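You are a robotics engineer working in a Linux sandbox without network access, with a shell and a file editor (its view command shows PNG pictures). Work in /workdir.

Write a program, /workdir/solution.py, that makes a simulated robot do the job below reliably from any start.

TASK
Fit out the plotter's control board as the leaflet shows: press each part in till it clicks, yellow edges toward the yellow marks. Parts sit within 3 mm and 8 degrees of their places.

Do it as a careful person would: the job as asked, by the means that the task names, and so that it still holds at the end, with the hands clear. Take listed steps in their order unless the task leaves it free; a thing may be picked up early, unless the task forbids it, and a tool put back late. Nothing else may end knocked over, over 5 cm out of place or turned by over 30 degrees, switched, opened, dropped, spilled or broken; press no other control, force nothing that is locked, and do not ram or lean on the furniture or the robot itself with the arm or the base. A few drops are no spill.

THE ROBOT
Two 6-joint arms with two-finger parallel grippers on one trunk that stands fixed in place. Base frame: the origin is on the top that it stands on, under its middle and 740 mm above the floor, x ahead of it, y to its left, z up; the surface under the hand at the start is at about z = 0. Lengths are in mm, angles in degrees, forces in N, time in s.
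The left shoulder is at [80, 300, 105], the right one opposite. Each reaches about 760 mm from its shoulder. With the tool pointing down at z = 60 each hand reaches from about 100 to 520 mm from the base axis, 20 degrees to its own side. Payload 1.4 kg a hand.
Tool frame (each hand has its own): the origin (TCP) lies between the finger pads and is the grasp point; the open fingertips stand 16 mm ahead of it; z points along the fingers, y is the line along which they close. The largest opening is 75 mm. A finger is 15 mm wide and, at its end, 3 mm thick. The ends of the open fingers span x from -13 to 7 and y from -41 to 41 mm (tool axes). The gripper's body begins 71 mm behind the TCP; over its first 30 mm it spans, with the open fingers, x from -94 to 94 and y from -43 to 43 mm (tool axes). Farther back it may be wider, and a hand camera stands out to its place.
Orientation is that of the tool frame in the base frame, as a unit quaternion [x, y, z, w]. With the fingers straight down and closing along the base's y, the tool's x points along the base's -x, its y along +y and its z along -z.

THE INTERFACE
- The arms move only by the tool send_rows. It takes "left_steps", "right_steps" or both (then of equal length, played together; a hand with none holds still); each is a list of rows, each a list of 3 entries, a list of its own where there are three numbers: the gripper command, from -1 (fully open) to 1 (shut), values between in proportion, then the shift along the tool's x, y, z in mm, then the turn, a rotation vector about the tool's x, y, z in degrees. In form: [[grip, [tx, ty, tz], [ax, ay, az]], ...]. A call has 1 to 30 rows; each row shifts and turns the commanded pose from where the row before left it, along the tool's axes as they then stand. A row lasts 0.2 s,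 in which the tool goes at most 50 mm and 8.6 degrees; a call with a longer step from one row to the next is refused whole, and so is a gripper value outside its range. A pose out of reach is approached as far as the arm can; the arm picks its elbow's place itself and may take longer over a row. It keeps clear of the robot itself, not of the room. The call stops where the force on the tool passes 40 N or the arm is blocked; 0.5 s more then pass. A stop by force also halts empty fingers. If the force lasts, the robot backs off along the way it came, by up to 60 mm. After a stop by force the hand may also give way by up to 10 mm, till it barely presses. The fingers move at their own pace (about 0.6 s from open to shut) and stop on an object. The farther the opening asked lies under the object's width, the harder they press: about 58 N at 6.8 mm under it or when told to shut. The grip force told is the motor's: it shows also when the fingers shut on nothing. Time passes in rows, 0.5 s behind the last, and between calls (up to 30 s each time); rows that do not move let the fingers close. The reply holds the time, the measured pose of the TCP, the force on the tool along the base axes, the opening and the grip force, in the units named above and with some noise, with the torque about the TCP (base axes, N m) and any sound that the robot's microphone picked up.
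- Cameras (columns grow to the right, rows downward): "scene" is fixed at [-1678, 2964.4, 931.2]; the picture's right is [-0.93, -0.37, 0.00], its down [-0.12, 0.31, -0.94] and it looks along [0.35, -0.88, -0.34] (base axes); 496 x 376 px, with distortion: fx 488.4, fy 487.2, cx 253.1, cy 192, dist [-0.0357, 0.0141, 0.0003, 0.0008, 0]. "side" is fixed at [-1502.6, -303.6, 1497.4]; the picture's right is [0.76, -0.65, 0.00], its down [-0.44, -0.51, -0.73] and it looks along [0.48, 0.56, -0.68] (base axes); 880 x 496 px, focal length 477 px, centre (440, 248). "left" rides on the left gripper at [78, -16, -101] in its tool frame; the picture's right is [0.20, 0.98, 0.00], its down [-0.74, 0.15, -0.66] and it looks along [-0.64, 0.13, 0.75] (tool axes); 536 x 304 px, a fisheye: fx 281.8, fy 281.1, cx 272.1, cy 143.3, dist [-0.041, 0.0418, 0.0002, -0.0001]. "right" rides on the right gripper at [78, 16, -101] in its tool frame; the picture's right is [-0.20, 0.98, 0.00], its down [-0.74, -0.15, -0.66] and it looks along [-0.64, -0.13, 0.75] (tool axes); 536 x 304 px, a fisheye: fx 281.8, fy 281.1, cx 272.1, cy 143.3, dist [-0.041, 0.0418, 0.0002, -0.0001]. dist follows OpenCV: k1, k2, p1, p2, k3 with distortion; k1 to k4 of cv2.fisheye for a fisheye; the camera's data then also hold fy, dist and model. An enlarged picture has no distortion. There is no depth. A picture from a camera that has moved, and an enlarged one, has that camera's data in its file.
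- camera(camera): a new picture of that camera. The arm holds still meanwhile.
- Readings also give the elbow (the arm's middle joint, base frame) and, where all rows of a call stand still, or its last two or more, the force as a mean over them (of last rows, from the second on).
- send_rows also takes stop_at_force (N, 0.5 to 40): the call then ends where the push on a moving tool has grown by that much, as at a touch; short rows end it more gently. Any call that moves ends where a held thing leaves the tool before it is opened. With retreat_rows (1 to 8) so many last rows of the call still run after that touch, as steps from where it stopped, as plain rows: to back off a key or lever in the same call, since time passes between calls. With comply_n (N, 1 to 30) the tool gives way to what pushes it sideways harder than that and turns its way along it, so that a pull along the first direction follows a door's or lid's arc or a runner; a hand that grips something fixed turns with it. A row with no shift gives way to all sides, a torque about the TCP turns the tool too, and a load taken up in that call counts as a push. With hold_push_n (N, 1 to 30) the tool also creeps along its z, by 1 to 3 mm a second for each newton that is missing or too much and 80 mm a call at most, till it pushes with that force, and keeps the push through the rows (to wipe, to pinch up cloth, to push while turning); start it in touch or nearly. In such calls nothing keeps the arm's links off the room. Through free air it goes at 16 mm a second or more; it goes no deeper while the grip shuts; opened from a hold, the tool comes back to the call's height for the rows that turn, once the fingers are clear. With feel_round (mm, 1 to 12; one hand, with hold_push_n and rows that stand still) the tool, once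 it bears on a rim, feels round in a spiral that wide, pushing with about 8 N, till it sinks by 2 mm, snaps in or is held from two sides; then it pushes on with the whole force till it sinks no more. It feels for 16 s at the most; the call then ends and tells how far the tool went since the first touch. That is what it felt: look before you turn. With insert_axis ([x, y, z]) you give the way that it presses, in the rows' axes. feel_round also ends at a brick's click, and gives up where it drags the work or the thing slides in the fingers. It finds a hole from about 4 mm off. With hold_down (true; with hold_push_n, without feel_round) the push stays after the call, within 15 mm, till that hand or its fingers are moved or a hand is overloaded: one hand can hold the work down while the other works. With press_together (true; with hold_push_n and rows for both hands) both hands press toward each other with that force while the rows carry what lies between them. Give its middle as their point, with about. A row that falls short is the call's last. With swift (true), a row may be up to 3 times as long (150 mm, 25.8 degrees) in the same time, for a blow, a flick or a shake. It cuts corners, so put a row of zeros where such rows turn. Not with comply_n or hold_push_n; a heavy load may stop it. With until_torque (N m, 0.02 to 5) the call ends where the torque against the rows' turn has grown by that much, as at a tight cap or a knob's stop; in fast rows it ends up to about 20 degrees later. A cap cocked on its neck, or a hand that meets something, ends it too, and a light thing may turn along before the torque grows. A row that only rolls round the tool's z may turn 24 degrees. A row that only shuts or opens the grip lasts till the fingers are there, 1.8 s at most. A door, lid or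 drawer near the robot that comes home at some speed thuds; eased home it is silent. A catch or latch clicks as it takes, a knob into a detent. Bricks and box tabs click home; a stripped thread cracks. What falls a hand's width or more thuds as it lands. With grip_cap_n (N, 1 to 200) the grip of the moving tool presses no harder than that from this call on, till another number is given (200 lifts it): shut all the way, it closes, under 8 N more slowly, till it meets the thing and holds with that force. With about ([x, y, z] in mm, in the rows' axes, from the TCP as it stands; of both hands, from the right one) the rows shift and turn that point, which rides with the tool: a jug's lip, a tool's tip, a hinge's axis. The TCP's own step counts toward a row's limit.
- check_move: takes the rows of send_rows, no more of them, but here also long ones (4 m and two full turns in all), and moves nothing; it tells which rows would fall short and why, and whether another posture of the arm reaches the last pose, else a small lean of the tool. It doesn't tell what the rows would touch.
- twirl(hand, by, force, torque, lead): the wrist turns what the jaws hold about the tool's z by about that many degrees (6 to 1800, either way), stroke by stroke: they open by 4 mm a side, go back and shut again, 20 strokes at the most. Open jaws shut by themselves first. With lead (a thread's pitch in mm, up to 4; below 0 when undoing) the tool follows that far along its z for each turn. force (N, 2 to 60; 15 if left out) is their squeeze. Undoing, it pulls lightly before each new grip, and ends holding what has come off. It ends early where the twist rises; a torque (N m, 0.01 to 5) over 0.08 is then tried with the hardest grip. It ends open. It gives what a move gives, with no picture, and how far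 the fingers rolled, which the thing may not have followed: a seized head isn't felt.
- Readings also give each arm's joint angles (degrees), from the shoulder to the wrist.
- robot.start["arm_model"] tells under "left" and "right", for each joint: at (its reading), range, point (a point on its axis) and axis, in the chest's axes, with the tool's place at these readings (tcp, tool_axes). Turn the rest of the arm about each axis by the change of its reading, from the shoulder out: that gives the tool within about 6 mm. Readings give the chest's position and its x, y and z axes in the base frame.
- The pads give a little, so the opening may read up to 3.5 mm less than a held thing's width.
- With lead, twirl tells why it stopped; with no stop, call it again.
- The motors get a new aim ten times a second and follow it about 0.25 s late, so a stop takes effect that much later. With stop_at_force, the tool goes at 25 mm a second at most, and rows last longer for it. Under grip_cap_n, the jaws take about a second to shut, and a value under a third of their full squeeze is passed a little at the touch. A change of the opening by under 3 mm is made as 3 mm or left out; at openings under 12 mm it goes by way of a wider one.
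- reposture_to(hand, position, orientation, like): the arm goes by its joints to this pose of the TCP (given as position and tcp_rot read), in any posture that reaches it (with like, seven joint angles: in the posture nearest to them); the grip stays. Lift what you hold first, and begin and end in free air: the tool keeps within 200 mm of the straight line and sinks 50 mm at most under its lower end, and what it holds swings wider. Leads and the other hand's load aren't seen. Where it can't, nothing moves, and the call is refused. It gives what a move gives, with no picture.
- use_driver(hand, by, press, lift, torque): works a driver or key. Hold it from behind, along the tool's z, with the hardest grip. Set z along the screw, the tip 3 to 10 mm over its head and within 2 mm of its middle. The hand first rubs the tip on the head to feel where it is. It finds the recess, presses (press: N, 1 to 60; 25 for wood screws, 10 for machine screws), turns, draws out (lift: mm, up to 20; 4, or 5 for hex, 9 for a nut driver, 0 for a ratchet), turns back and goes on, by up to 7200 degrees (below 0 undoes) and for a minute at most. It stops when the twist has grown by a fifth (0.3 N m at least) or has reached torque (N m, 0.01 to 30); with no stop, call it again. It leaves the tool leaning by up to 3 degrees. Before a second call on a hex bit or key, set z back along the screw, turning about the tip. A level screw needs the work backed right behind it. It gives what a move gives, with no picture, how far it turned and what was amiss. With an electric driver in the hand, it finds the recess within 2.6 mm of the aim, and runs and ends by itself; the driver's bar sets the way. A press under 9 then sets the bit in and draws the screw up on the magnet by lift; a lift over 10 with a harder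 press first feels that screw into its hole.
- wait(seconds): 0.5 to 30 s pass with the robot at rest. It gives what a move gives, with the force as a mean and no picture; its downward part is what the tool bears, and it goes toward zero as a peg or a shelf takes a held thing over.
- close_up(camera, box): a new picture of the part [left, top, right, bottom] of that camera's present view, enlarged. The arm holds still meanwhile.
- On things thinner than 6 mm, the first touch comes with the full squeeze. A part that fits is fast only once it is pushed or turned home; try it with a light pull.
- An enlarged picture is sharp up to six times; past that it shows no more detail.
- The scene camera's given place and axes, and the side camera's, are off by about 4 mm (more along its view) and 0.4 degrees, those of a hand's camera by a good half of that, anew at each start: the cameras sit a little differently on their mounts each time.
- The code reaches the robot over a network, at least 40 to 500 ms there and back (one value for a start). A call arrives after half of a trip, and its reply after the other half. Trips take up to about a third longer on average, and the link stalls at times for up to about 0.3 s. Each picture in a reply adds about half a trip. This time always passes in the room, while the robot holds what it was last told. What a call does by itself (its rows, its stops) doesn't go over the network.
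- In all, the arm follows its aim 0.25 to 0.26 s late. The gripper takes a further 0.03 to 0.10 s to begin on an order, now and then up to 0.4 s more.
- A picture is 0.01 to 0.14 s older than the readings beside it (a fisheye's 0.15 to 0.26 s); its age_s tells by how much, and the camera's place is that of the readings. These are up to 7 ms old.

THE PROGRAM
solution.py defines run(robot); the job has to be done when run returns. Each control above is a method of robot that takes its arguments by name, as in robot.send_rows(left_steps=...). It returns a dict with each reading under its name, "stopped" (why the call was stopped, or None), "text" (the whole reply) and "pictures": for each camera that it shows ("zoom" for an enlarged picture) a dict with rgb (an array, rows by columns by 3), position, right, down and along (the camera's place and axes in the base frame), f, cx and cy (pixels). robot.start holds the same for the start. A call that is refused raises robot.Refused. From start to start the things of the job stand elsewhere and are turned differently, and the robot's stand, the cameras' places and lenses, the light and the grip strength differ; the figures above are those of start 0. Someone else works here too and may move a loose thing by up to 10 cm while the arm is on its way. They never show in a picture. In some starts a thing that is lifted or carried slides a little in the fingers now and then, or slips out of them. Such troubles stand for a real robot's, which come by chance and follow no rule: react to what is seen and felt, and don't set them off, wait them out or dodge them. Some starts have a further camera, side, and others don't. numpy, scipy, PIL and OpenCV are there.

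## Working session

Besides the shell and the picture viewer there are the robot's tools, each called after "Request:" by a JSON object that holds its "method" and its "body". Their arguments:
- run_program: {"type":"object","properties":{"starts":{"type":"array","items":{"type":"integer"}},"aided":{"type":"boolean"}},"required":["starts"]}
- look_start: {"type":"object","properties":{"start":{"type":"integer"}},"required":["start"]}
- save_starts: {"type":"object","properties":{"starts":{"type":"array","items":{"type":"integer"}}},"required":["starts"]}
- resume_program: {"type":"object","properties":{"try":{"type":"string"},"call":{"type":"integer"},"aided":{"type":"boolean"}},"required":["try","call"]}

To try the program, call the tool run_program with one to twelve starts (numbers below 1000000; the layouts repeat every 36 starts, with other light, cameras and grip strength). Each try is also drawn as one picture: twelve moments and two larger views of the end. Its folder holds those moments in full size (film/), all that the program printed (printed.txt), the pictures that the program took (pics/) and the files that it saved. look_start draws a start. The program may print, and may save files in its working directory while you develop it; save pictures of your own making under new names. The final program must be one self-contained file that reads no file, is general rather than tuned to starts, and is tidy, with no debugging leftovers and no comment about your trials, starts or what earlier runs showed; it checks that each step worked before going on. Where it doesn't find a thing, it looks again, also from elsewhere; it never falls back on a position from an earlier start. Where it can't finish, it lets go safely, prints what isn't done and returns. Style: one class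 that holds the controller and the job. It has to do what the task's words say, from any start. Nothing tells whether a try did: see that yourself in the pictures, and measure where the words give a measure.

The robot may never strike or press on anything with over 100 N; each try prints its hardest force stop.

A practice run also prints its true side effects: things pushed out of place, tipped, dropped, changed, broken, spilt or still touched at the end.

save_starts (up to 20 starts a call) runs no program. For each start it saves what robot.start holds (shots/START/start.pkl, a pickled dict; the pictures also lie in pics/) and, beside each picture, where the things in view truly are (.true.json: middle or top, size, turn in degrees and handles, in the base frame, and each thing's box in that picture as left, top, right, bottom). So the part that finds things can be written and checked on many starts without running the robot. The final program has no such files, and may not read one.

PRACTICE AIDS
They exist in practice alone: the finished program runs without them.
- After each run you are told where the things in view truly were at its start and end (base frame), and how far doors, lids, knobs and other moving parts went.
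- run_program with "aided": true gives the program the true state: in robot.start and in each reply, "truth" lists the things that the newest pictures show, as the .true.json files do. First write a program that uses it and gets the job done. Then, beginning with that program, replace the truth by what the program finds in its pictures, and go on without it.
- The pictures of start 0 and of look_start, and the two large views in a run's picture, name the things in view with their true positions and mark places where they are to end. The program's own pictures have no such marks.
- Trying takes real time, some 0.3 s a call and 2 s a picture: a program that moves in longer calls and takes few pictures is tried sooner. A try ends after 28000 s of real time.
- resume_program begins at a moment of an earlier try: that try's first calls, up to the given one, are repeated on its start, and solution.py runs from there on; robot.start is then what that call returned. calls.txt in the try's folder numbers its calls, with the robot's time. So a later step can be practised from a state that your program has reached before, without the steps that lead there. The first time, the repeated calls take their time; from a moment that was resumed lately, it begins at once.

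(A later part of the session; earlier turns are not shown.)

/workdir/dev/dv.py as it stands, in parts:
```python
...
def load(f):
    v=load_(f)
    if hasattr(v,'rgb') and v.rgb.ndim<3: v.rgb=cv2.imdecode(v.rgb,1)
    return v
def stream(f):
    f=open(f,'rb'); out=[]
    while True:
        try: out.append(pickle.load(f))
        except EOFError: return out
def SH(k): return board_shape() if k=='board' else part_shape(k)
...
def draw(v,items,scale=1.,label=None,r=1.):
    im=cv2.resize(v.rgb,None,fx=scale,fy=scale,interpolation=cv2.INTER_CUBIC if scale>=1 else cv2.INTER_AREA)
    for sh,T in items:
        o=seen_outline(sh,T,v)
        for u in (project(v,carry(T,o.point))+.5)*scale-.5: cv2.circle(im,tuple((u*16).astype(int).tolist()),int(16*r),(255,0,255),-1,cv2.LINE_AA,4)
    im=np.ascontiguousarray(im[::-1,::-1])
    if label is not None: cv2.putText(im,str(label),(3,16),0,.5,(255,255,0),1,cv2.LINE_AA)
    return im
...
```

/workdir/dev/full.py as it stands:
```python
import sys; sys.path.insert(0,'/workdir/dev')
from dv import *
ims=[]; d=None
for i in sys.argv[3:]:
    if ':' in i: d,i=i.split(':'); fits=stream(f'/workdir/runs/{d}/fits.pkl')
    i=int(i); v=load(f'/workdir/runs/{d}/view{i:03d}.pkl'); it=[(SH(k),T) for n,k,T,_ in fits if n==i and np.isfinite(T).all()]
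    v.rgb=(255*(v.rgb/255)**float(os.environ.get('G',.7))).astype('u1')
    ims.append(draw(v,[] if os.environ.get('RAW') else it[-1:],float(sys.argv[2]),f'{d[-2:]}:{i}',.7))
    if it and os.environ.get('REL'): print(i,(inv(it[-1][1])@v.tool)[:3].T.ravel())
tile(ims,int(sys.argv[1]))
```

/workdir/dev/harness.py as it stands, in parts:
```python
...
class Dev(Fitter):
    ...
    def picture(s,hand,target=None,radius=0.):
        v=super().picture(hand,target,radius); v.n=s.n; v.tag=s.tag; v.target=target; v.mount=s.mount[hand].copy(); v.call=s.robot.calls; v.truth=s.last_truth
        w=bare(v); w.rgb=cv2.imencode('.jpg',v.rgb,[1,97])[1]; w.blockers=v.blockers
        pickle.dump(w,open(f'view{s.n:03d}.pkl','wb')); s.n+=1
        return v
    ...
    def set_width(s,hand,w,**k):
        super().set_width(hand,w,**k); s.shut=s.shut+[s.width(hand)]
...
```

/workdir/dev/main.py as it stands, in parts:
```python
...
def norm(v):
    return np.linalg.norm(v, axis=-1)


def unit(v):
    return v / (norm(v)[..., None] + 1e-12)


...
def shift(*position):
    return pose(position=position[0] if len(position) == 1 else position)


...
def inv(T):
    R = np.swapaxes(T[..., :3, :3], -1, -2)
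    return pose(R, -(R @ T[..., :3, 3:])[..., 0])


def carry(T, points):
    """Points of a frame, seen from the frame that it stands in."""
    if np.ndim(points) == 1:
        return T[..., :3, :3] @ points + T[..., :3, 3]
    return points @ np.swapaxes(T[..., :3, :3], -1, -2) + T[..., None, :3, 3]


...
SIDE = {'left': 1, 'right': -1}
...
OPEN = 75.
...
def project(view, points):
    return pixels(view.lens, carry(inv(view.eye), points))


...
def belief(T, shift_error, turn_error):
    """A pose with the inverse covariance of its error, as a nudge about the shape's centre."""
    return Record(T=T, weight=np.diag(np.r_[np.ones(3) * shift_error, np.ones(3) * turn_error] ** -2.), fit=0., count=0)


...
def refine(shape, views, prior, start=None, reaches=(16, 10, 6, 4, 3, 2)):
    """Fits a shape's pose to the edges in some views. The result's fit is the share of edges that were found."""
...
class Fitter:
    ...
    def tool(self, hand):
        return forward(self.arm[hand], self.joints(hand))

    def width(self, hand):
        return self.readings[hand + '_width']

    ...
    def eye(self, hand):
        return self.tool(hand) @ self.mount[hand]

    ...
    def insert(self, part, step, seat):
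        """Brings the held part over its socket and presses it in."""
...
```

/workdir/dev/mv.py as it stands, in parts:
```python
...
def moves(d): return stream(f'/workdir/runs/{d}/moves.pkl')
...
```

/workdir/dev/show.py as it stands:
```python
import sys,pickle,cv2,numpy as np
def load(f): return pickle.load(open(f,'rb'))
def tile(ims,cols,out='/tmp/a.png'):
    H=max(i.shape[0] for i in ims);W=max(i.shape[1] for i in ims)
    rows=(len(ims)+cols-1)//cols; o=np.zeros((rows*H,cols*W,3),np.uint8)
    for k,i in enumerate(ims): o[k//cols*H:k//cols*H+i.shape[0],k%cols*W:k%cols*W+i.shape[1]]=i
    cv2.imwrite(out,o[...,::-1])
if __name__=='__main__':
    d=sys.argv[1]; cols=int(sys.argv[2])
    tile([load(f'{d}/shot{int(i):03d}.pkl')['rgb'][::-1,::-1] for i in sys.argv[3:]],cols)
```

View /tmp/a.png

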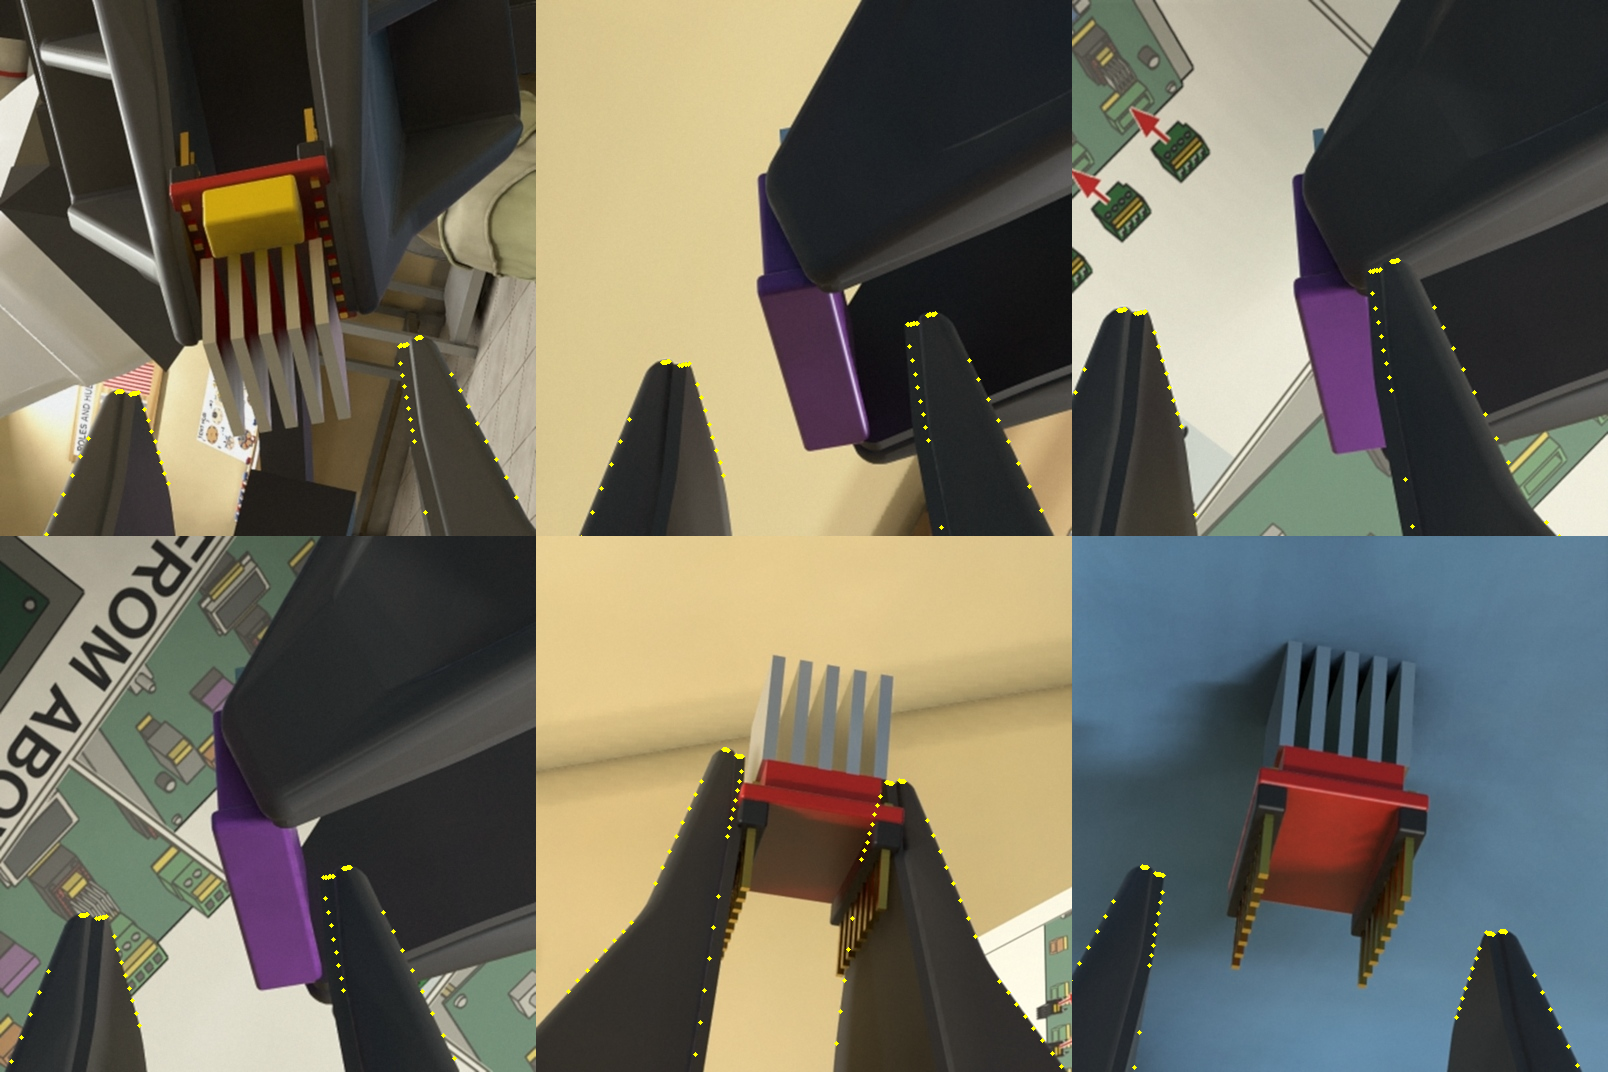

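```bash
cd /workdir/runs; for s in 4 6 9 12 13 16; do awk -v s=$s '/STEP/{k=$6} /hand_over/{h=$5; a=$11; H=1} /  take /{H=0} /clasp w/{if(H) print s,k,"giver",h,"ang",a,$2,$6,$10,$12,$13,$14,$15}' 038_start$s/log.txt; done | cut -c1-100; cat /tmp/m1.py; python3 /tmp/m1.py 038_start13 531 545 right
```

```text
4 stepper giver left ang 78 c276 14.5/15.2 10.5 [ 1.3 -0.9 -0.2]
4 stepper giver right ang 145 c301 12.4/12.4 9.7 [ 0.1 0.5 -0.3]
4 stepper giver left ang 132 c394 12.6/12.4 9.7 [ 0. 0.3 -0.1]
4 stepper giver left ang 120 c550 12.6/12.4 9.7 [ 0.1 -2. 0.4]
4 fuse giver left ang 90 c637 4.2/5.3 8.2 [0.2 2.3 0.7] sag
4 relay giver left ang 76 c733 14.7/15.6 11.2 [-1.1 -0.8 -0. ]
4 motor giver right ang 119 c900 12.0/13.4 8.4 [-0.1 0. 0.5] sag
4 motor giver right ang 119 c1045 12.2/13.4 9.4 [-0.9 -1.2 0.4] sag
6 controller giver left ang 132 c625 42.9/44.5 14.0 [1.8 1.6 2.1] sag
6 controller giver right ang 132 c652 17.2/18.8 7.9 [-1.1 -3.4 -0. ]
6 stepper giver left ang 148 c803 12.3/12.4 9.7 [-0.1 -1.4 1. ]
6 stepper giver left ang 106 c898 10.8/11.2 10.7 [ 0.6 1. -0.9]
9 stepper giver left ang 178 c314 10.6/11.2 7.7 [-0.3 0.2 0.3] sag
9 stepper giver left ang 165 c381 10.6/11.2 9.7 [ 0.3 2.7 -0.2]
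9 stepper giver left ang 134 c500 10.6/11.2 9.7 [-1. -2.3 1. ]
9 fuse giver left ang 104 c594 4.2/5.3 6.7 [ 0.2 0.3 -0.3]
9 relay giver right ang 135 c673 21.3/22.2 12.3 [ 0.4 -0.2 0.1]
9 relay giver left ang 133 c698 14.4/15.6 9.7 [-0.1 0.1 -1. ]
9 motor giver right ang 119 c783 21.3/22.2 10.7 [ 0.4 0.9 -0.3]
9 motor giver right ang 103 c862 12.2/13.4 11.2 [-0.3 0.2 0. ]
9 motor giver left ang 158 c887 21.3/22.2 9.7 [-0.5 -2.5 0.2] sag
9 motor giver right ang 135 c954 21.3/22.2 10.9 [-0.1 -0.2 0.3] sag
9 motor giver left ang 133 c977 11.8/13.4 8.4 [0.4 0.1 0.2] sag
9 power giver right ang 150 c1063 13.7/13.4 11.6 [-0.3 0. -0.3] sag
12 controller giver left ang 105 c185 43.0/44.5 18.7 [-0.6 -1.4 -0.2] sag
12 controller giver right ang 75 c212 17.3/18.8 7.9 [0.6 0.2 0.9] sag
12 controller giver left ang 147 c845 43.0/44.5 10.1 [-3.2 -2.5 -1.1] sag
12 controller giver right ang 177 c933 43.0/44.5 8.7 [-0.2 0.2 -0.3] sag
13 stepper giver right ang 147 c316 10.8/11.2 8.7 [0.2 3.7 1.5] sag
13 stepper giver left ang 159 c425 12.6/12.4 9.7 [-1.7 -0.6 0.5] sag
13 stepper giver left ang 165 c543 0.0/11.2 7.7 [-0. 0.5 -0.6] sag
13 stepper giver left ang 165 c566 0.0/11.2 7.7 [-0.3 0.2 0.1] sag
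13 stepper giver left ang 147 c587 12.2/12.4 7.7 [-0.1 0.4 0.4] sag
13 fuse giver left ang 107 c683 0.0/5.3 7.7 [-0.8 2.9 -0.1] sag
13 fuse giver left ang 107 c708 3.2/5.3 7.4 [ 1. -0.4 -0.6]
13 fuse giver left ang 106 c733 0.0/5.3 6.7 [-0.9 1.3 -0.7] sag
13 fuse giver left ang 106 c754 4.3/5.3 7.7 [0.2 0.3 0.3] sag
13 relay giver right ang 105 c822 14.4/15.6 9.7 [-1.6 0.1 -0.2] sag
13 motor giver right ang 90 c895 11.9/13.4 9.4 [ 0.4 0.7 -0.9]
16 display giver right ang 133 c759 37.1/38.2 17.2 [-0.1 -0. -0.3] sag
16 display giver left ang 135 c785 28.1/29.4 9.7 [-0.6 2.6 0.6] sag
import sys; sys.path.insert(0,'/workdir/dev')
from dv import *
d=sys.argv[1]; a,b=int(sys.argv[2]),int(sys.argv[3]); hand=sys.argv[4]
np.set_printoptions(precision=2,suppress=True,linewidth=200)
for c,name,k,r,cmd in stream(f'/workdir/runs/{d}/moves.pkl'):
    if a<=c<=b:
        R=Rotation.from_quat(r[hand+'_tcp_rot']).as_matrix()
        j=backward(NOMINAL[hand],pose(R,r[hand+'_position']))
        print(c,name,len(k.get(hand+'_steps',[])),'pos',r[hand+'_position'],'j',j,'prevcmd',cmd[hand],r[hand+'_force'])
532 send_rows 4 pos [352.3, -28.0, 236.4] j [  27.65   -4.84  152.41  -65.93   37.93 -106.64] prevcmd [  25.51   -5.58  153.44  -66.31   35.88 -106.11] [-1.7, -1.0, -1.4]
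533 send_rows 2 pos [353.9, -27.7, 233.0] j [  27.35   -3.73  152.28  -66.85   37.23 -106.23] prevcmd [  27.71   -4.04  151.81  -66.     37.88 -106.5 ] [-1.6, -0.7, 0.8]
534 send_rows 2 pos [353.6, -28.0, 238.0] j [  27.35   -4.57  151.92  -66.1    37.29 -106.1 ] prevcmd [  27.31   -3.57  151.51  -66.48   37.12 -105.99] [-0.9, 0.5, -0.8]
535 send_rows 2 pos [353.0, -28.2, 238.0] j [  27.28   -4.62  151.99  -66.14   37.05 -106.24] prevcmd [  27.21   -4.81  151.35  -65.92   37.12 -105.99] [0.0, 0.9, 1.4]
536 send_rows 2 pos [354.0, -28.4, 234.3] j [  27.33   -3.96  152.34  -66.97   37.45 -105.91] prevcmd [  27.07   -4.18  152.41  -66.48   37.   -105.99] [0.1, 0.6, 2.1]
537 send_rows 2 pos [353.7, -29.0, 235.6] j [  27.22   -4.48  152.26  -66.17   37.34 -106.39] prevcmd [  27.07   -3.94  152.53  -66.63   37.78 -105.99] [-3.1, 0.8, -2.0]
538 send_rows 1 pos [354.1, -29.8, 235.2] j [  27.07   -4.53  152.32  -66.09   37.28 -106.4 ] prevcmd [  26.99   -4.81  151.92  -65.94   37.29 -106.41] [0.5, 0.2, -1.3]
539 send_rows 2 pos [359.4, -34.2, 234.5] j [  26.52   -4.57  152.44  -65.95   38.4  -106.47] prevcmd [  26.99   -4.81  151.92  -65.94   37.29 -106.41] [1.7, 1.7, -0.6]
540 send_rows 2 pos [355.2, -31.3, 234.7] j [  26.78   -4.58  152.38  -65.93   37.25 -106.61] prevcmd [  26.19   -4.7   152.71  -66.29   38.5  -106.4 ] [0.7, -0.1, -0.9]
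541 send_rows 1 pos [354.8, -30.9, 234.5] j [  26.9    -4.58  152.43  -65.96   37.37 -106.63] prevcmd [  27.07   -4.53  152.32  -66.09   37.28 -106.4 ] [0.1, -0.1, -0.2]
543 send_rows 5 pos [347.8, -73.8, 230.3] j [  18.1    -9.05  157.68  -68.18   28.62 -104.49] prevcmd [  27.07   -4.53  152.32  -66.09   37.28 -106.4 ] [1.9, 1.4, -1.0]
545 send_rows 28 pos [181.0, -445.4, 225.5] j [-50.25 -30.64 105.22  75.06  89.96  -0.08] prevcmd [  17.77   -9.32  158.2   -69.47   28.29 -103.87] [-0.5, 0.3, -3.6]
```

```bash
cd /workdir/dev; sed -n 1,206p ../src/g_search.py | grep -n "^def " ; sed -n '/^def scored/,/^def hypotheses/p' ../src/g_search.py; sed -n '/^def rated/,/^def [a-z]*(/p' ../src/g_search.py | head -60; grep -n "def note" -A22 ../src/*.py | head -40; cat > /tmp/dp.py <<'E'
import sys; sys.path.insert(0,'/workdir/dev')
from dv import *
d=sys.argv[1]; fits=stream(f'/workdir/runs/{d}/fits.pkl'); ims=[]
for i in map(int,sys.argv[2:]):
    v=load(f'/workdir/runs/{d}/view{i:03d}.pkl'); k,T=[(k,T) for n,k,T,_ in fits if n==i][-1]; sh=SH(k)
    c=carry(T,sh.centre); u=unit(c-v.eye[:3,3]); out=[]
    for dd in (-8,-4,0,4,8,12):
        r=refine(sh,[v],belief(shift(dd*u)@T,8,5),reaches=(8,5,3,2,2)); out.append((r.fit,(carry(r.T,sh.centre)-c)@u,r.T))
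    print(i,'dist %.0f'%norm(c-v.eye[:3,3]),' '.join('%.2f@%.1f'%o[:2] for o in out))
    ims.append(draw(v,[(sh,T)],1.1,i,.7))
tile(ims,3)
E
python3 /tmp/dp.py 038_start13 148 150 147 178 180 188
```

```text
7:def colours_of(shape):
11:def window(centre, cell, count):
18:def templates(kind):
40:def likely_poses(kind, view, point, keep):
68:def agreement(shape, T, view, count=64):
86:def scored(shape, view, found):
94:def rated(shape, view, T, shift_error, turn_error, **options):
99:def hypotheses(kind, view, point):
115:def spot_map(index, values):
119:def chart(view, spots, board, solids):
144:def strike(sheet, solids):
152:def clue_map(sheets, kind):
165:def new_part(kind, T):
171:def middle(part):
175:def lowest(shape, T):
179:def astray(part, goal):
185:def headroom(shape, T):
190:def note(part, found, view, known):
199:def right_way_round(part, T, view):
def scored(shape, view, found):
    """Adds a score for edges and colours together to a fitted pose."""
    vars(found).update(vars(agreement(shape, found.T, view)))
    found.score = found.fit + .4 * found.colour + .06 * np.tanh(found.yellow / 15)
    found.good = found.fit > .5 and found.score > .62 and found.count > 60
    return found


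def rated(shape, view, T, shift_error, turn_error, **options):
    """The pose near T that suits a view best, with its score."""
    return scored(shape, view, hunt(shape, view, belief(T, shift_error, turn_error), **options))


def hypotheses(kind, view, point):
def rated(shape, view, T, shift_error, turn_error, **options):
    """The pose near T that suits a view best, with its score."""
    return scored(shape, view, hunt(shape, view, belief(T, shift_error, turn_error), **options))


def hypotheses(kind, view, point):
../src/g_search.py:190:def note(part, found, view, known):
../src/g_search.py-191-    """Takes a sight of a part into its pose. Tells whether it lies the way round that was thought."""
../src/g_search.py-192-    part.T, part.weight = merged(part.shape, known, found, view)
../src/g_search.py-193-    part.view = view
../src/g_search.py-194-    if part.kind == 'knob' and not part.hand and part.T[2, 2] < -.7:
../src/g_search.py-195-        part.T = part.T @ shift(0, 0, 17.5) @ turn(0, 180)
../src/g_search.py-196-    return right_way_round(part, found.T, view)
../src/g_search.py-197-
../src/g_search.py-198-
../src/g_search.py-199-def right_way_round(part, T, view):
../src/g_search.py-200-    """Weighs on which side the yellow edge shows, and turns the part's pose about where that is the other one."""
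../src/g_search.py-201-    front, back = (agreement(part.shape, T @ turn(2, angle), view).yellow for angle in (0, 180))
../src/g_search.py-202-    part.yellow = min(part.yellow + np.tanh((front - back) / 15), 2.5)
../src/g_search.py-203-    if part.yellow < -.3:
../src/g_search.py-204-        part.T, part.yellow = part.T @ turn(2, 180), -part.yellow
../src/g_search.py-205-        return False
../src/g_search.py-206-    return True
--
../src/n_look.py:62:    def note_board(self, view, board):
../src/n_look.py-63-        """Takes a sight of the board into the arms' errors and the board's place."""
../src/n_look.py-64-        self.sightings.append((view.hand, view.joints, inv(view.eye) @ board))
../src/n_look.py-65-        seen = {hand: [s for s in self.sightings if s[0] == hand] for hand in SIDE}
../src/n_look.py-66-
../src/n_look.py-67-        def misfit(x):
../src/n_look.py-68-            errors = []
../src/n_look.py-69-            for hand, own in zip(SIDE, x[2:].reshape(2, -1)):
../src/n_look.py-70-                errors.append((own - USUAL_ERRORS) / ERROR_SPREAD)
../src/n_look.py-71-                if seen[hand]:
../src/n_look.py-72-                    _, joints, boards = map(np.array, zip(*seen[hand]))
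../src/n_look.py-73-                    boards = forward(arm_model(hand, own), joints) @ self.mount[hand] @ boards
../src/n_look.py-74-                    errors.append((difference(boards, shift(*x[:2], BOARD_TOP) @ turn(2, -90)) / np.repeat([1, .22], 3)).ravel())
../src/n_look.py-75-            return np.concatenate(errors)
../src/n_look.py-76-
../src/n_look.py-77-        guess = np.r_[(board if self.board is None else self.board)[:2, 3], self.arm['left'].errors, self.arm['right'].errors]
../src/n_look.py-78-        x = least_squares(misfit, guess, loss='soft_l1', f_scale=2, max_nfev=15, x_scale='jac').x
../src/n_look.py-79-        self.board = shift(*x[:2], BOARD_TOP) @ turn(2, -90)
../src/n_look.py-80-        self.arm = {hand: arm_model(hand, own) for hand, own in zip(SIDE, x[2:].reshape(2, -1))}
../src/n_look.py-81-        self.update(view)
../src/n_look.py-82-
../src/n_look.py-83-    def sight_board(self, view, spreads):
148 dist 188 0.67@-2.0 0.67@-1.8 0.67@-1.7 0.67@-1.6 0.67@-1.4 0.67@-1.3
150 dist 149 0.64@-2.3 0.58@0.0 0.59@0.1 0.59@0.1 0.59@0.2 0.59@0.2
147 dist 136 0.41@-10.6 0.45@-3.0 0.45@-3.0 0.42@0.0 0.35@6.8 0.36@9.0
178 dist 190 0.67@-4.0 0.69@-2.9 0.71@-2.8 0.71@-1.8 0.72@-0.3 0.80@1.0
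180 dist 147 0.63@0.2 0.65@0.3 0.66@0.6 0.66@0.6 0.61@1.2 0.67@7.5
188 dist 143 0.56@-4.5 0.56@-4.3 0.57@-4.1 0.70@-0.5 0.70@0.8 0.59@10.3
```

View /tmp/a.png

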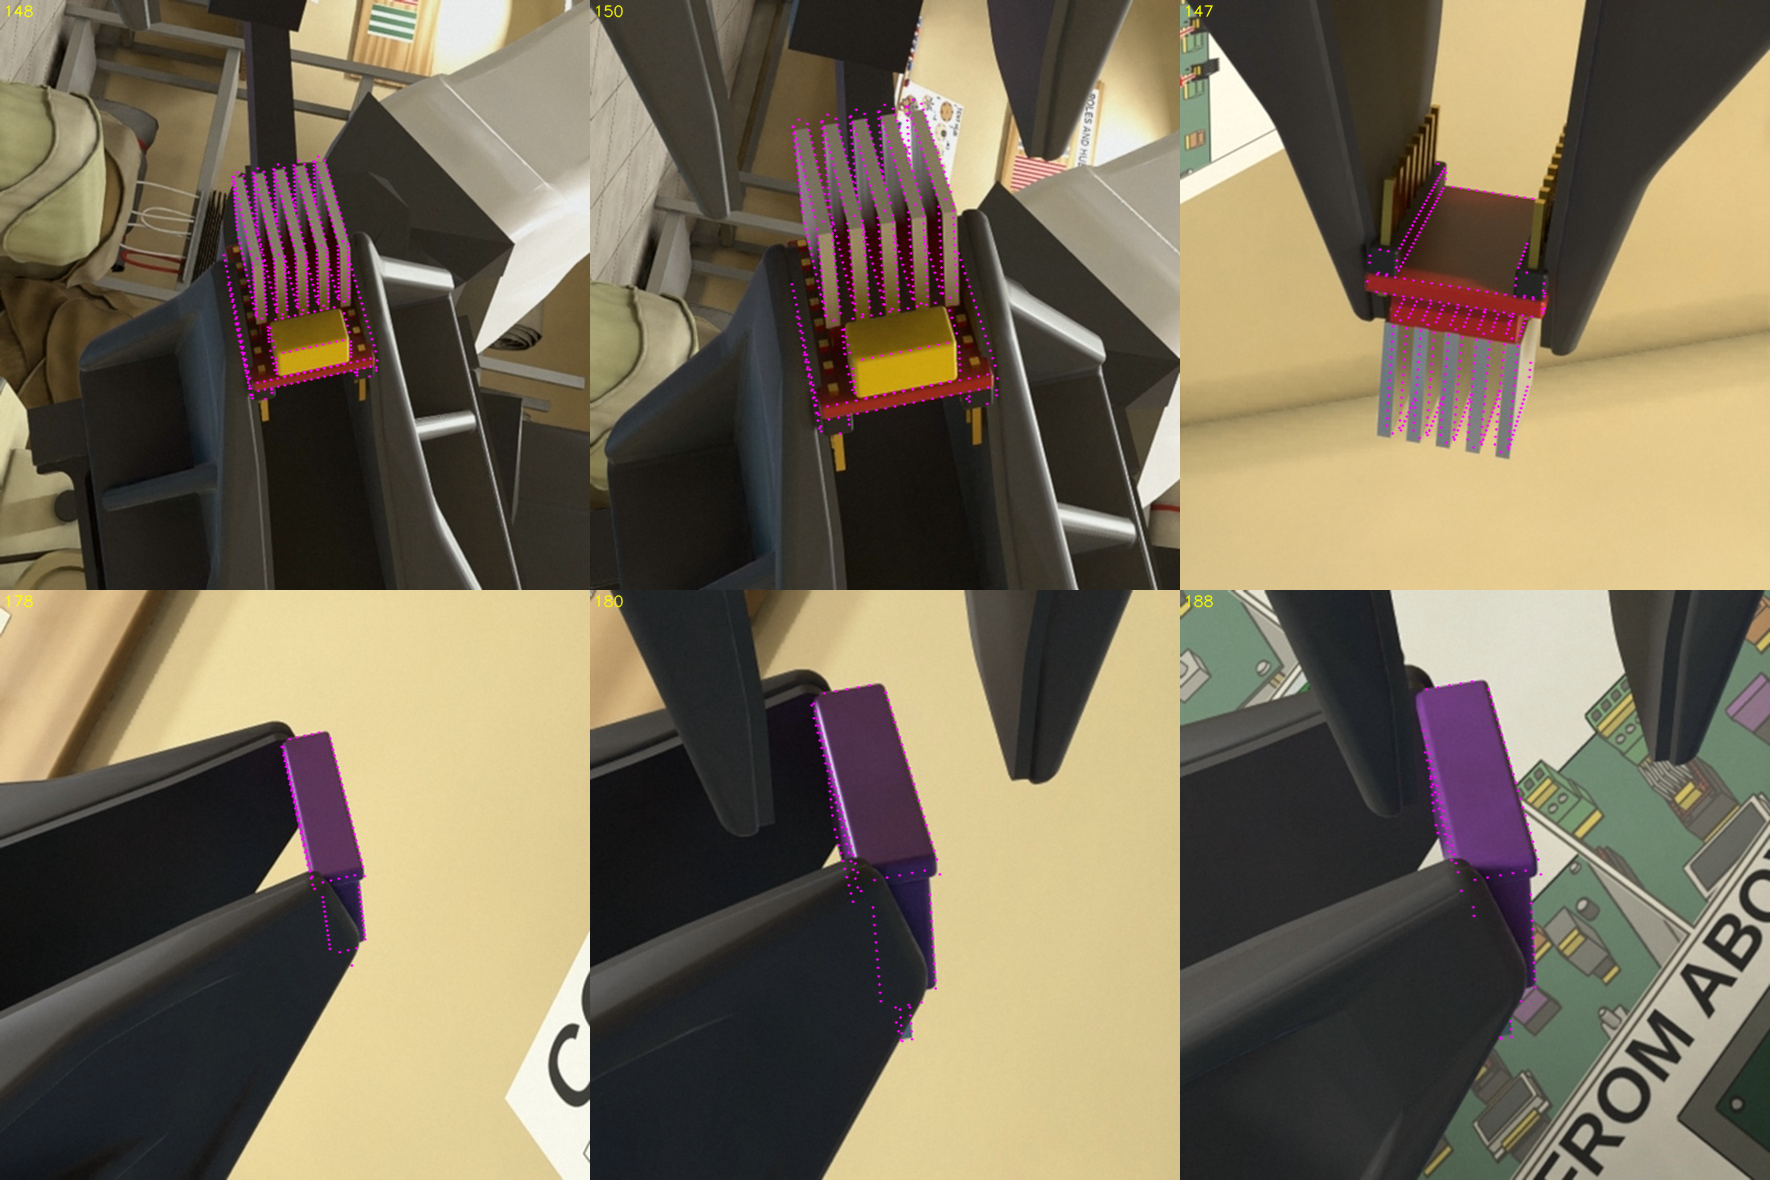

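```bash
cd /workdir/dev; cat > /tmp/g1.py <<'E'
import sys; sys.path.insert(0,'/workdir/dev')
from dv import *
d=sys.argv[1]; a,b=int(sys.argv[2]),int(sys.argv[3])
for c,name,k,r,cmd in stream(f'/workdir/runs/{d}/moves.pkl'):
    if a<=c<=b: print(c,'%.1f'%r['time'],[x[0] for x in k if 'steps' in x],r['left_position'],r['left_width'],r['right_position'],r['right_width'],r['right_gripper_force'])
E
python3 /tmp/g1.py 038_start13 528 543;  python3 /tmp/g1.py 038_start13 672 683; python3 - <<'E'
import sys; sys.path.insert(0,'/workdir/dev')
from dv import *
d='038_start13'; fits=stream(f'/workdir/runs/{d}/fits.pkl')
for i in (150,180,188):
    v=load(f'/workdir/runs/{d}/view{i:03d}.pkl'); k,T=[(k,T) for n,k,T,_ in fits if n==i][-1]
    print(i,(inv(T)@v.tool@shift(0,0,12))[:3].T.ravel(), 'tip',carry(inv(T)@v.tool,np.array([[6.8,0,27.6],[-5,0,27.6]])).ravel())
E
```

```text
528 964.7 ['r'] [353.4, 5.3, 236.7] 14.4 [346.7, -57.8, 234.2] 22.3 0.0
530 966.4 ['r'] [353.5, 5.5, 236.6] 14.4 [350.6, -40.7, 234.4] 22.3 0.1
532 968.3 ['r'] [353.4, 5.4, 236.5] 14.4 [352.3, -28.0, 236.4] 22.3 0.0
533 969.4 ['r'] [353.4, 5.4, 236.4] 14.4 [353.9, -27.7, 233.0] 22.3 0.1
534 970.5 ['r'] [353.4, 5.4, 236.3] 14.4 [353.6, -28.0, 238.0] 22.3 0.1
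535 971.6 ['r'] [353.3, 5.4, 236.3] 14.4 [353.0, -28.2, 238.0] 22.3 0.1
536 972.7 ['r'] [353.3, 5.4, 236.2] 14.4 [354.0, -28.4, 234.3] 22.3 0.1
537 974.0 ['r'] [353.3, 5.3, 236.2] 14.4 [353.7, -29.0, 235.6] 22.3 0.0
538 975.1 ['r'] [353.5, 5.9, 236.3] 14.4 [354.1, -29.8, 235.2] 0.0 37.8
539 976.2 ['r'] [353.5, 5.9, 236.2] 14.4 [359.4, -34.2, 234.5] 0.0 37.4
540 977.3 ['r'] [353.5, 5.9, 236.2] 14.4 [355.2, -31.3, 234.7] 0.0 38.2
541 978.3 ['r'] [353.4, 5.8, 236.1] 14.4 [354.8, -30.9, 234.5] 20.9 0.1
543 980.2 ['r'] [353.3, 5.6, 236.0] 14.4 [347.8, -73.8, 230.3] 20.9 0.0
672 1150.4 ['r'] [385.4, 84.2, 244.0] 17.6 [372.2, 62.7, 234.2] 15.1 0.0
673 1151.5 ['r'] [386.5, 84.7, 244.6] 17.6 [373.9, 63.8, 235.0] 15.1 0.1
674 1152.5 ['r'] [386.5, 84.7, 244.7] 17.6 [373.8, 63.7, 235.3] 15.1 0.5
675 1153.6 ['r'] [386.5, 84.7, 244.7] 17.6 [373.0, 64.0, 239.1] 15.1 0.1
676 1154.7 ['r'] [386.5, 84.7, 244.8] 17.6 [374.2, 62.9, 239.1] 15.1 0.2
677 1155.8 ['r'] [386.5, 84.6, 244.9] 17.6 [372.3, 64.8, 239.0] 15.1 0.2
678 1156.9 ['r'] [386.5, 84.6, 244.8] 17.6 [372.0, 65.0, 239.5] 0.0 39.6
679 1158.0 ['r'] [386.2, 84.7, 244.7] 17.6 [370.9, 65.5, 239.2] 0.0 40.3
680 1159.1 ['r'] [386.2, 84.7, 244.7] 17.6 [371.9, 64.9, 239.4] 0.0 39.5
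681 1160.2 ['r'] [386.2, 84.6, 244.8] 17.6 [372.2, 64.7, 239.5] 15.1 0.1
683 1162.0 ['r'] [386.1, 84.6, 244.9] 17.6 [336.3, 40.3, 233.9] 15.1 0.1
150 [-0.   -0.97 -0.25 -1.   -0.    0.   -0.    0.25 -0.97 -0.14 -1.59 35.48] tip [-0.21 -4.33 18.69 -0.21  7.11 21.6 ]
180 [-0.97  0.   -0.25  0.    1.    0.    0.25  0.   -0.97 -2.52 -0.05 29.03] tip [-5.29  0.03 12.24  6.15  0.02 15.13]
188 [-0.97  0.01 -0.24  0.01  1.   -0.01  0.24 -0.01 -0.97  0.8  -3.25 26.7 ] tip [-2.1  -3.44  9.94  9.36 -3.51 12.74]
```

```bash
cd /workdir/dev; grep -E "insert|fit b" ../runs/038_start13/log.txt | grep -A2 "insert right" | cut -c1-110; cat > /tmp/fo.py <<'E'
import sys; sys.path.insert(0,'/workdir/dev')
from dv import *
ims=[]
for a in sys.argv[1:]:
    d,i=a.split(':'); i=int(i); fits=stream(f'/workdir/runs/{d}/fits.pkl')
    own=load(f'/workdir/runs/{d}/view{i-1:03d}.pkl'); v=load(f'/workdir/runs/{d}/view{i:03d}.pkl')
    k,T0=[(k,T) for n,k,T,_ in fits if n==i-1][-1]; k,T1=[(k,T) for n,k,T,_ in fits if n==i][-1]
    tool=T1@inv(T0)@own.tool
    v.rgb=(255*(v.rgb/255)**.6).astype('u1')
    im=draw(v,[(SH(k),T1)],2,None,.7)[::-1,::-1].copy()
    for s in (1,-1):
        c=carry(tool,np.array([(6.8,0,-12),(6.8,0,15.6),(-5,0,15.6),(-27.5,0,-12)])+(0,s*own.width/2,0))
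        cv2.polylines(im,[(project(v,c)*2).round().astype('i4')],False,(255,255,0),1)
    m=(project(v,carry(T1,SH(k).centre))*2).astype(int).clip(250,820)
    ims.append(im[m[1]-250:m[1]+250,m[0]-250:m[0]+250])
tile(ims,4)
E
```

```text
[841 c431 v130]   insert right stepper down -0.96 str 31
[850 c435 v132]     fit b 0.84 0.84 p 0.80 rel [-2.3  1.1 23. ] [ 0.9  0.8 -0.8] held [ 0.3  0.4 -0.5] F [0.9,
[858 c442 v133]     fit b 0.85 0.85 p 0.79 rel [-2.9  0.2 10.2] [0.1 0.3 0.5] held [ 0.1 -0.  -0. ] F [2.2, 4.
--
[1052 c593 v159]   insert right stepper down -0.96 str 34
[1065 c600 v162]     fit b 0.85 0.78 p 0.77 rel [-1.8 -1.  19.6] [-1.1 -1.5  0.6] held [0.  0.2 0.1] F [1.9, 3
[1074 c608 v164]     fit b 0.86 0.78 p 0.78 rel [-1.2  0.9  9.6] [ 0.4  0.4 -0. ] held [-0.   0.1 -0. ] F [0.6
--
[1258 c760 v193]   insert right fuse down -0.97 str 35
[1269 c767 v196]     fit b 0.84 0.80 p 0.76 rel [-2.9 -1.5 24.2] [-0.1 -0.3 -0.1] held [-1.  -0.4 -0.6] F [-0.
[1278 c776 v198]     fit b 0.82 0.79 p 0.74 rel [ 0.4 -0.5  7.8] [-0.5  0.1  0.2] held [-0.5  0.2 -0.6] F [1.9
```

```bash
cd /workdir/dev; a=$(for s in 9 4; do grep -E "insert|fit b" ../runs/038_start$s/log.txt | grep -A2 "insert" | grep "fit b" | sed -n '6p;12p' | sed -E "s/.* v([0-9]+)\].*/038_start$s:\1/"; done); echo $a; python3 /tmp/fo.py 038_start13:162 038_start13:164 038_start13:196 038_start13:198 $a
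```

```text
038_start9:109 038_start9:176 038_start4:101 038_start4:164
```

View /tmp/a.png

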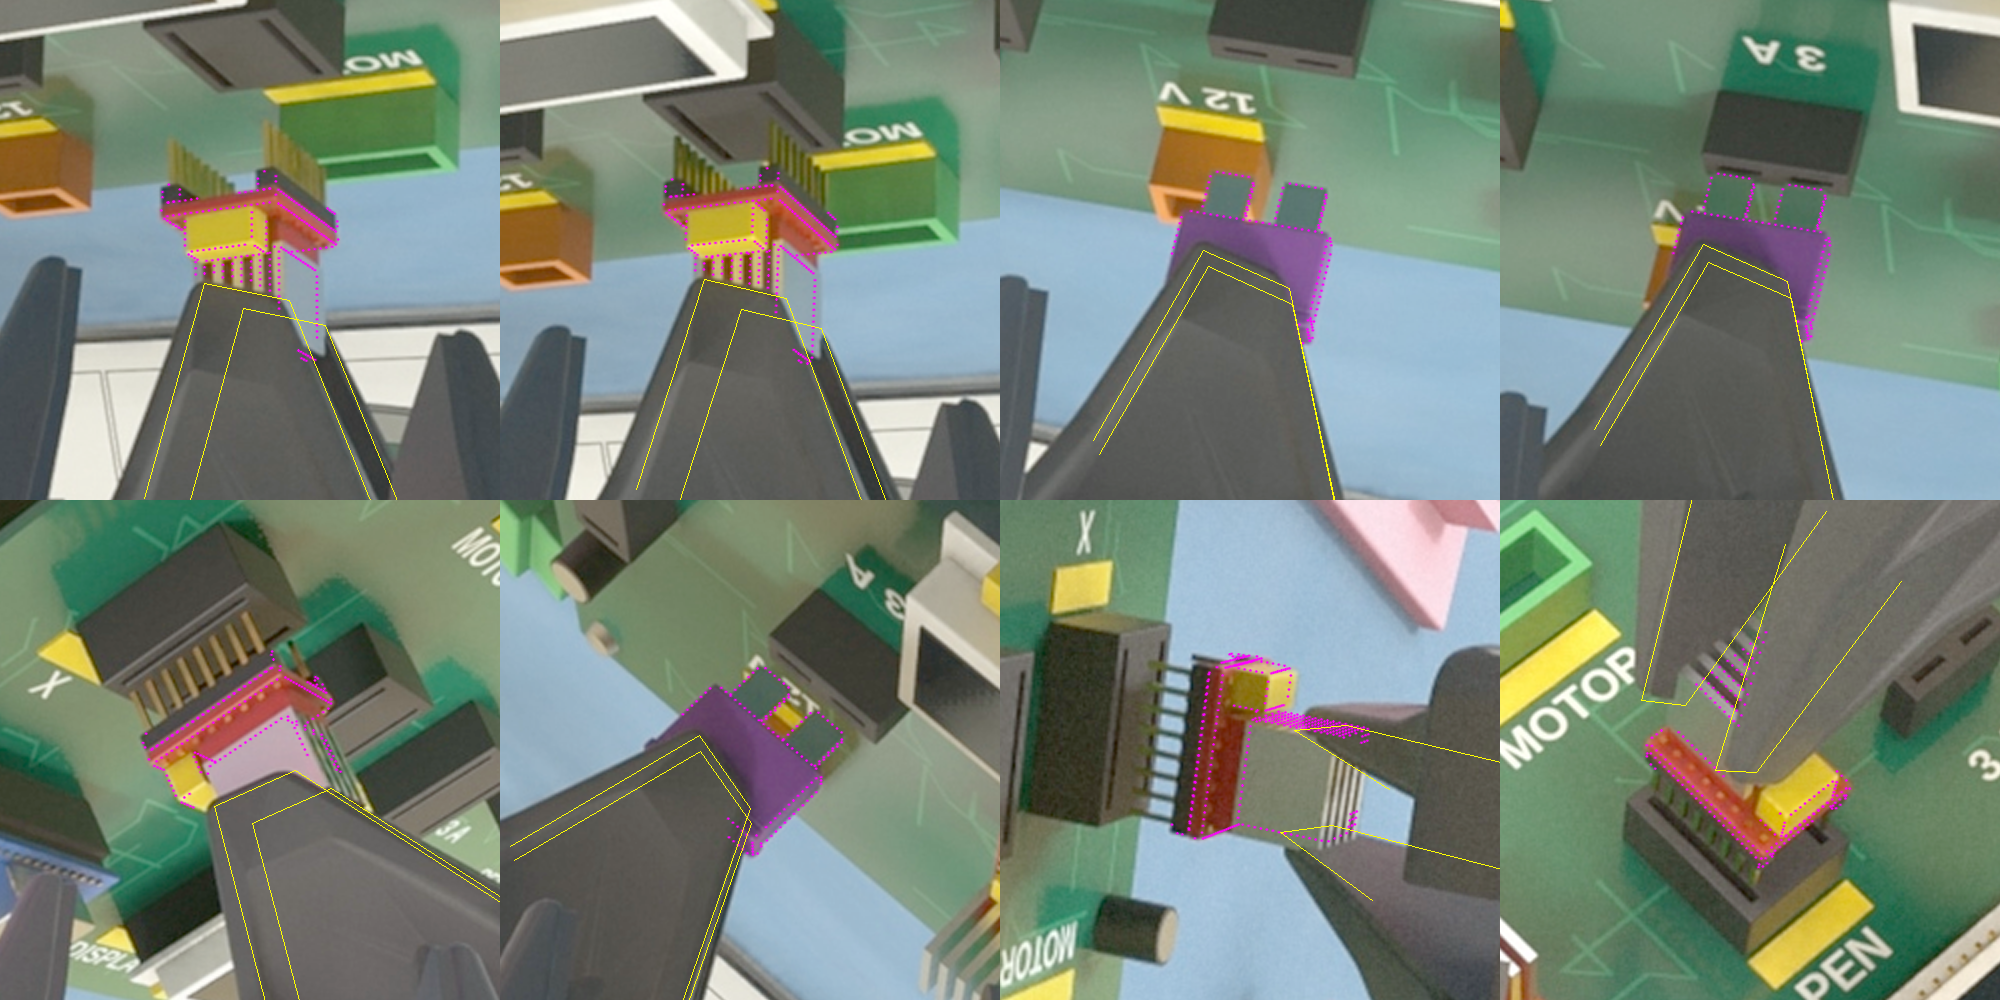

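```bash
cd /workdir; sed -n 530,542p runs/038_start13/calls.txt | cut -c1-120; ls runs/038_start13/state05*; cat > solution.py <<'E'
import sys; sys.path.insert(0,'/workdir/dev')
from harness import *
def run(robot):
    f=Dev(robot,'/workdir/runs/038_start13/state0521.pkl')
    p=next(p for p in f.parts if p.hand)
    def look():
        for h in SIDE: f.picture(h,carry(f.tool(h),12*Z),28)
    mv={c:cmd for c,_,_,_,cmd in __import__('dv').stream('/workdir/runs/038_start13/moves.pkl')}
    f.command=mv[538]; f.grip={'left':1.,'right':1-2*21.2/OPEN}
    look()
    for w in (15,11,7,0):
        f.set_width('right',w); print(w,f.width('right'),f.readings['left_position'],f.readings['right_position']); look()
E
```

```text
530 966.4 s send_rows
531 966.6 s close_up
532 968.3 s send_rows
533 969.4 s send_rows
534 970.5 s send_rows
535 971.6 s send_rows
536 972.7 s send_rows
537 974.0 s send_rows
538 975.1 s send_rows
539 976.2 s send_rows
540 977.3 s send_rows
541 978.3 s send_rows
542 978.5 s check_move
runs/038_start13/state0506.pkl
runs/038_start13/state0521.pkl
runs/038_start13/state0545.pkl
runs/038_start13/state0568.pkl
runs/038_start13/state0593.pkl
```

Request:
{"method": "resume_program", "body": {"try": "038_start13", "call": 537, "aided": true}}

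```text
start 13: the program ran to its end; ended at 981 s after 14 calls; force stops 0; side effects: board driver2 is still touched; picture: runs/039_start13/film.png
truly, at the start (base frame, mm): controller module middle [152.0, 469.0, 9.0], turned 110.0 degrees; stepper driver module middle [250.0, 468.0, 13.0], turned -90.0 degrees; stepper driver module middle [458.0, 242.0, 13.0], turned -106.0 degrees; relay middle [264.0, -259.0, 12.0], turned -175.0 degrees; motor plug middle [330.0, -31.0, 21.0], turned 21.0 degrees; menu knob middle [379.0, 186.0, 9.0], turned -148.0 degrees; parts holder middle [265.0, 350.0, 8.0], turned -90.0 degrees; parts holder middle [322.0, -175.0, 8.0], turned -85.0 degrees; leaflet middle [590.0, -18.0, 133.0], turned -95.0 degrees
truly, at the end (base frame, mm): controller module middle [233.0, 146.0, 30.0], turned -90.0 degrees; display module middle [235.0, 68.0, 29.0], turned -90.0 degrees; stepper driver module middle [281.0, 160.0, 33.0], turned -90.0 degrees; stepper driver module middle [281.0, 115.0, 33.0], turned -90.0 degrees; stepper driver module middle [355.0, -2.0, 232.0], turned -180.0 degrees; purple fuse middle [116.0, 143.0, 2.0], turned -169.0 degrees; relay middle [264.0, -259.0, 12.0], turned -175.0 degrees; motor plug middle [110.0, -167.0, 7.0], turned 118.0 degrees; motor plug middle [328.0, -63.0, 7.0], turned -37.0 degrees; motor plug middle [250.0, -54.0, 8.0], turned -28.0 degrees; power plug middle [219.0, -42.0, 11.0], turned -137.0 degrees; menu knob middle [379.0, 186.0, 9.0], turned -148.0 degrees; parts holder middle [322.0, -175.0, 8.0], turned -85.0 degrees; leaflet middle [590.0, -18.0, 133.0], turned -95.0 degrees; parts holder middle [265.0, 350.0, 8.0], turned -90.0 degrees
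15 15.5 [353.1, 5.2, 236.3] [353.5, -29.1, 235.8]
11 11.5 [353.1, 5.2, 236.2] [353.8, -29.6, 236.1]
7 6.8 [353.1, 5.2, 236.1] [353.8, -29.6, 236.3]
0 0.0 [353.0, 5.2, 236.0] [353.8, -29.6, 236.5]
```

```bash
cd /workdir; ls runs/039_start13 | head -30 | tr '\n' ' '; RAW=1 python3 dev/full.py 4 .9 $(ls runs/039_start13/view* | sed -E 's/.*view0*([0-9]+).pkl/039_start13:\1/' | sed -n '1,2p;5,10p')
```

```text
calls.txt film film.png fits.pkl log.txt moves.pkl pics printed.txt solution.py start.pkl view147.pkl view148.pkl view149.pkl view150.pkl view151.pkl view152.pkl view153.pkl view154.pkl view155.pkl view156.pkl 
```

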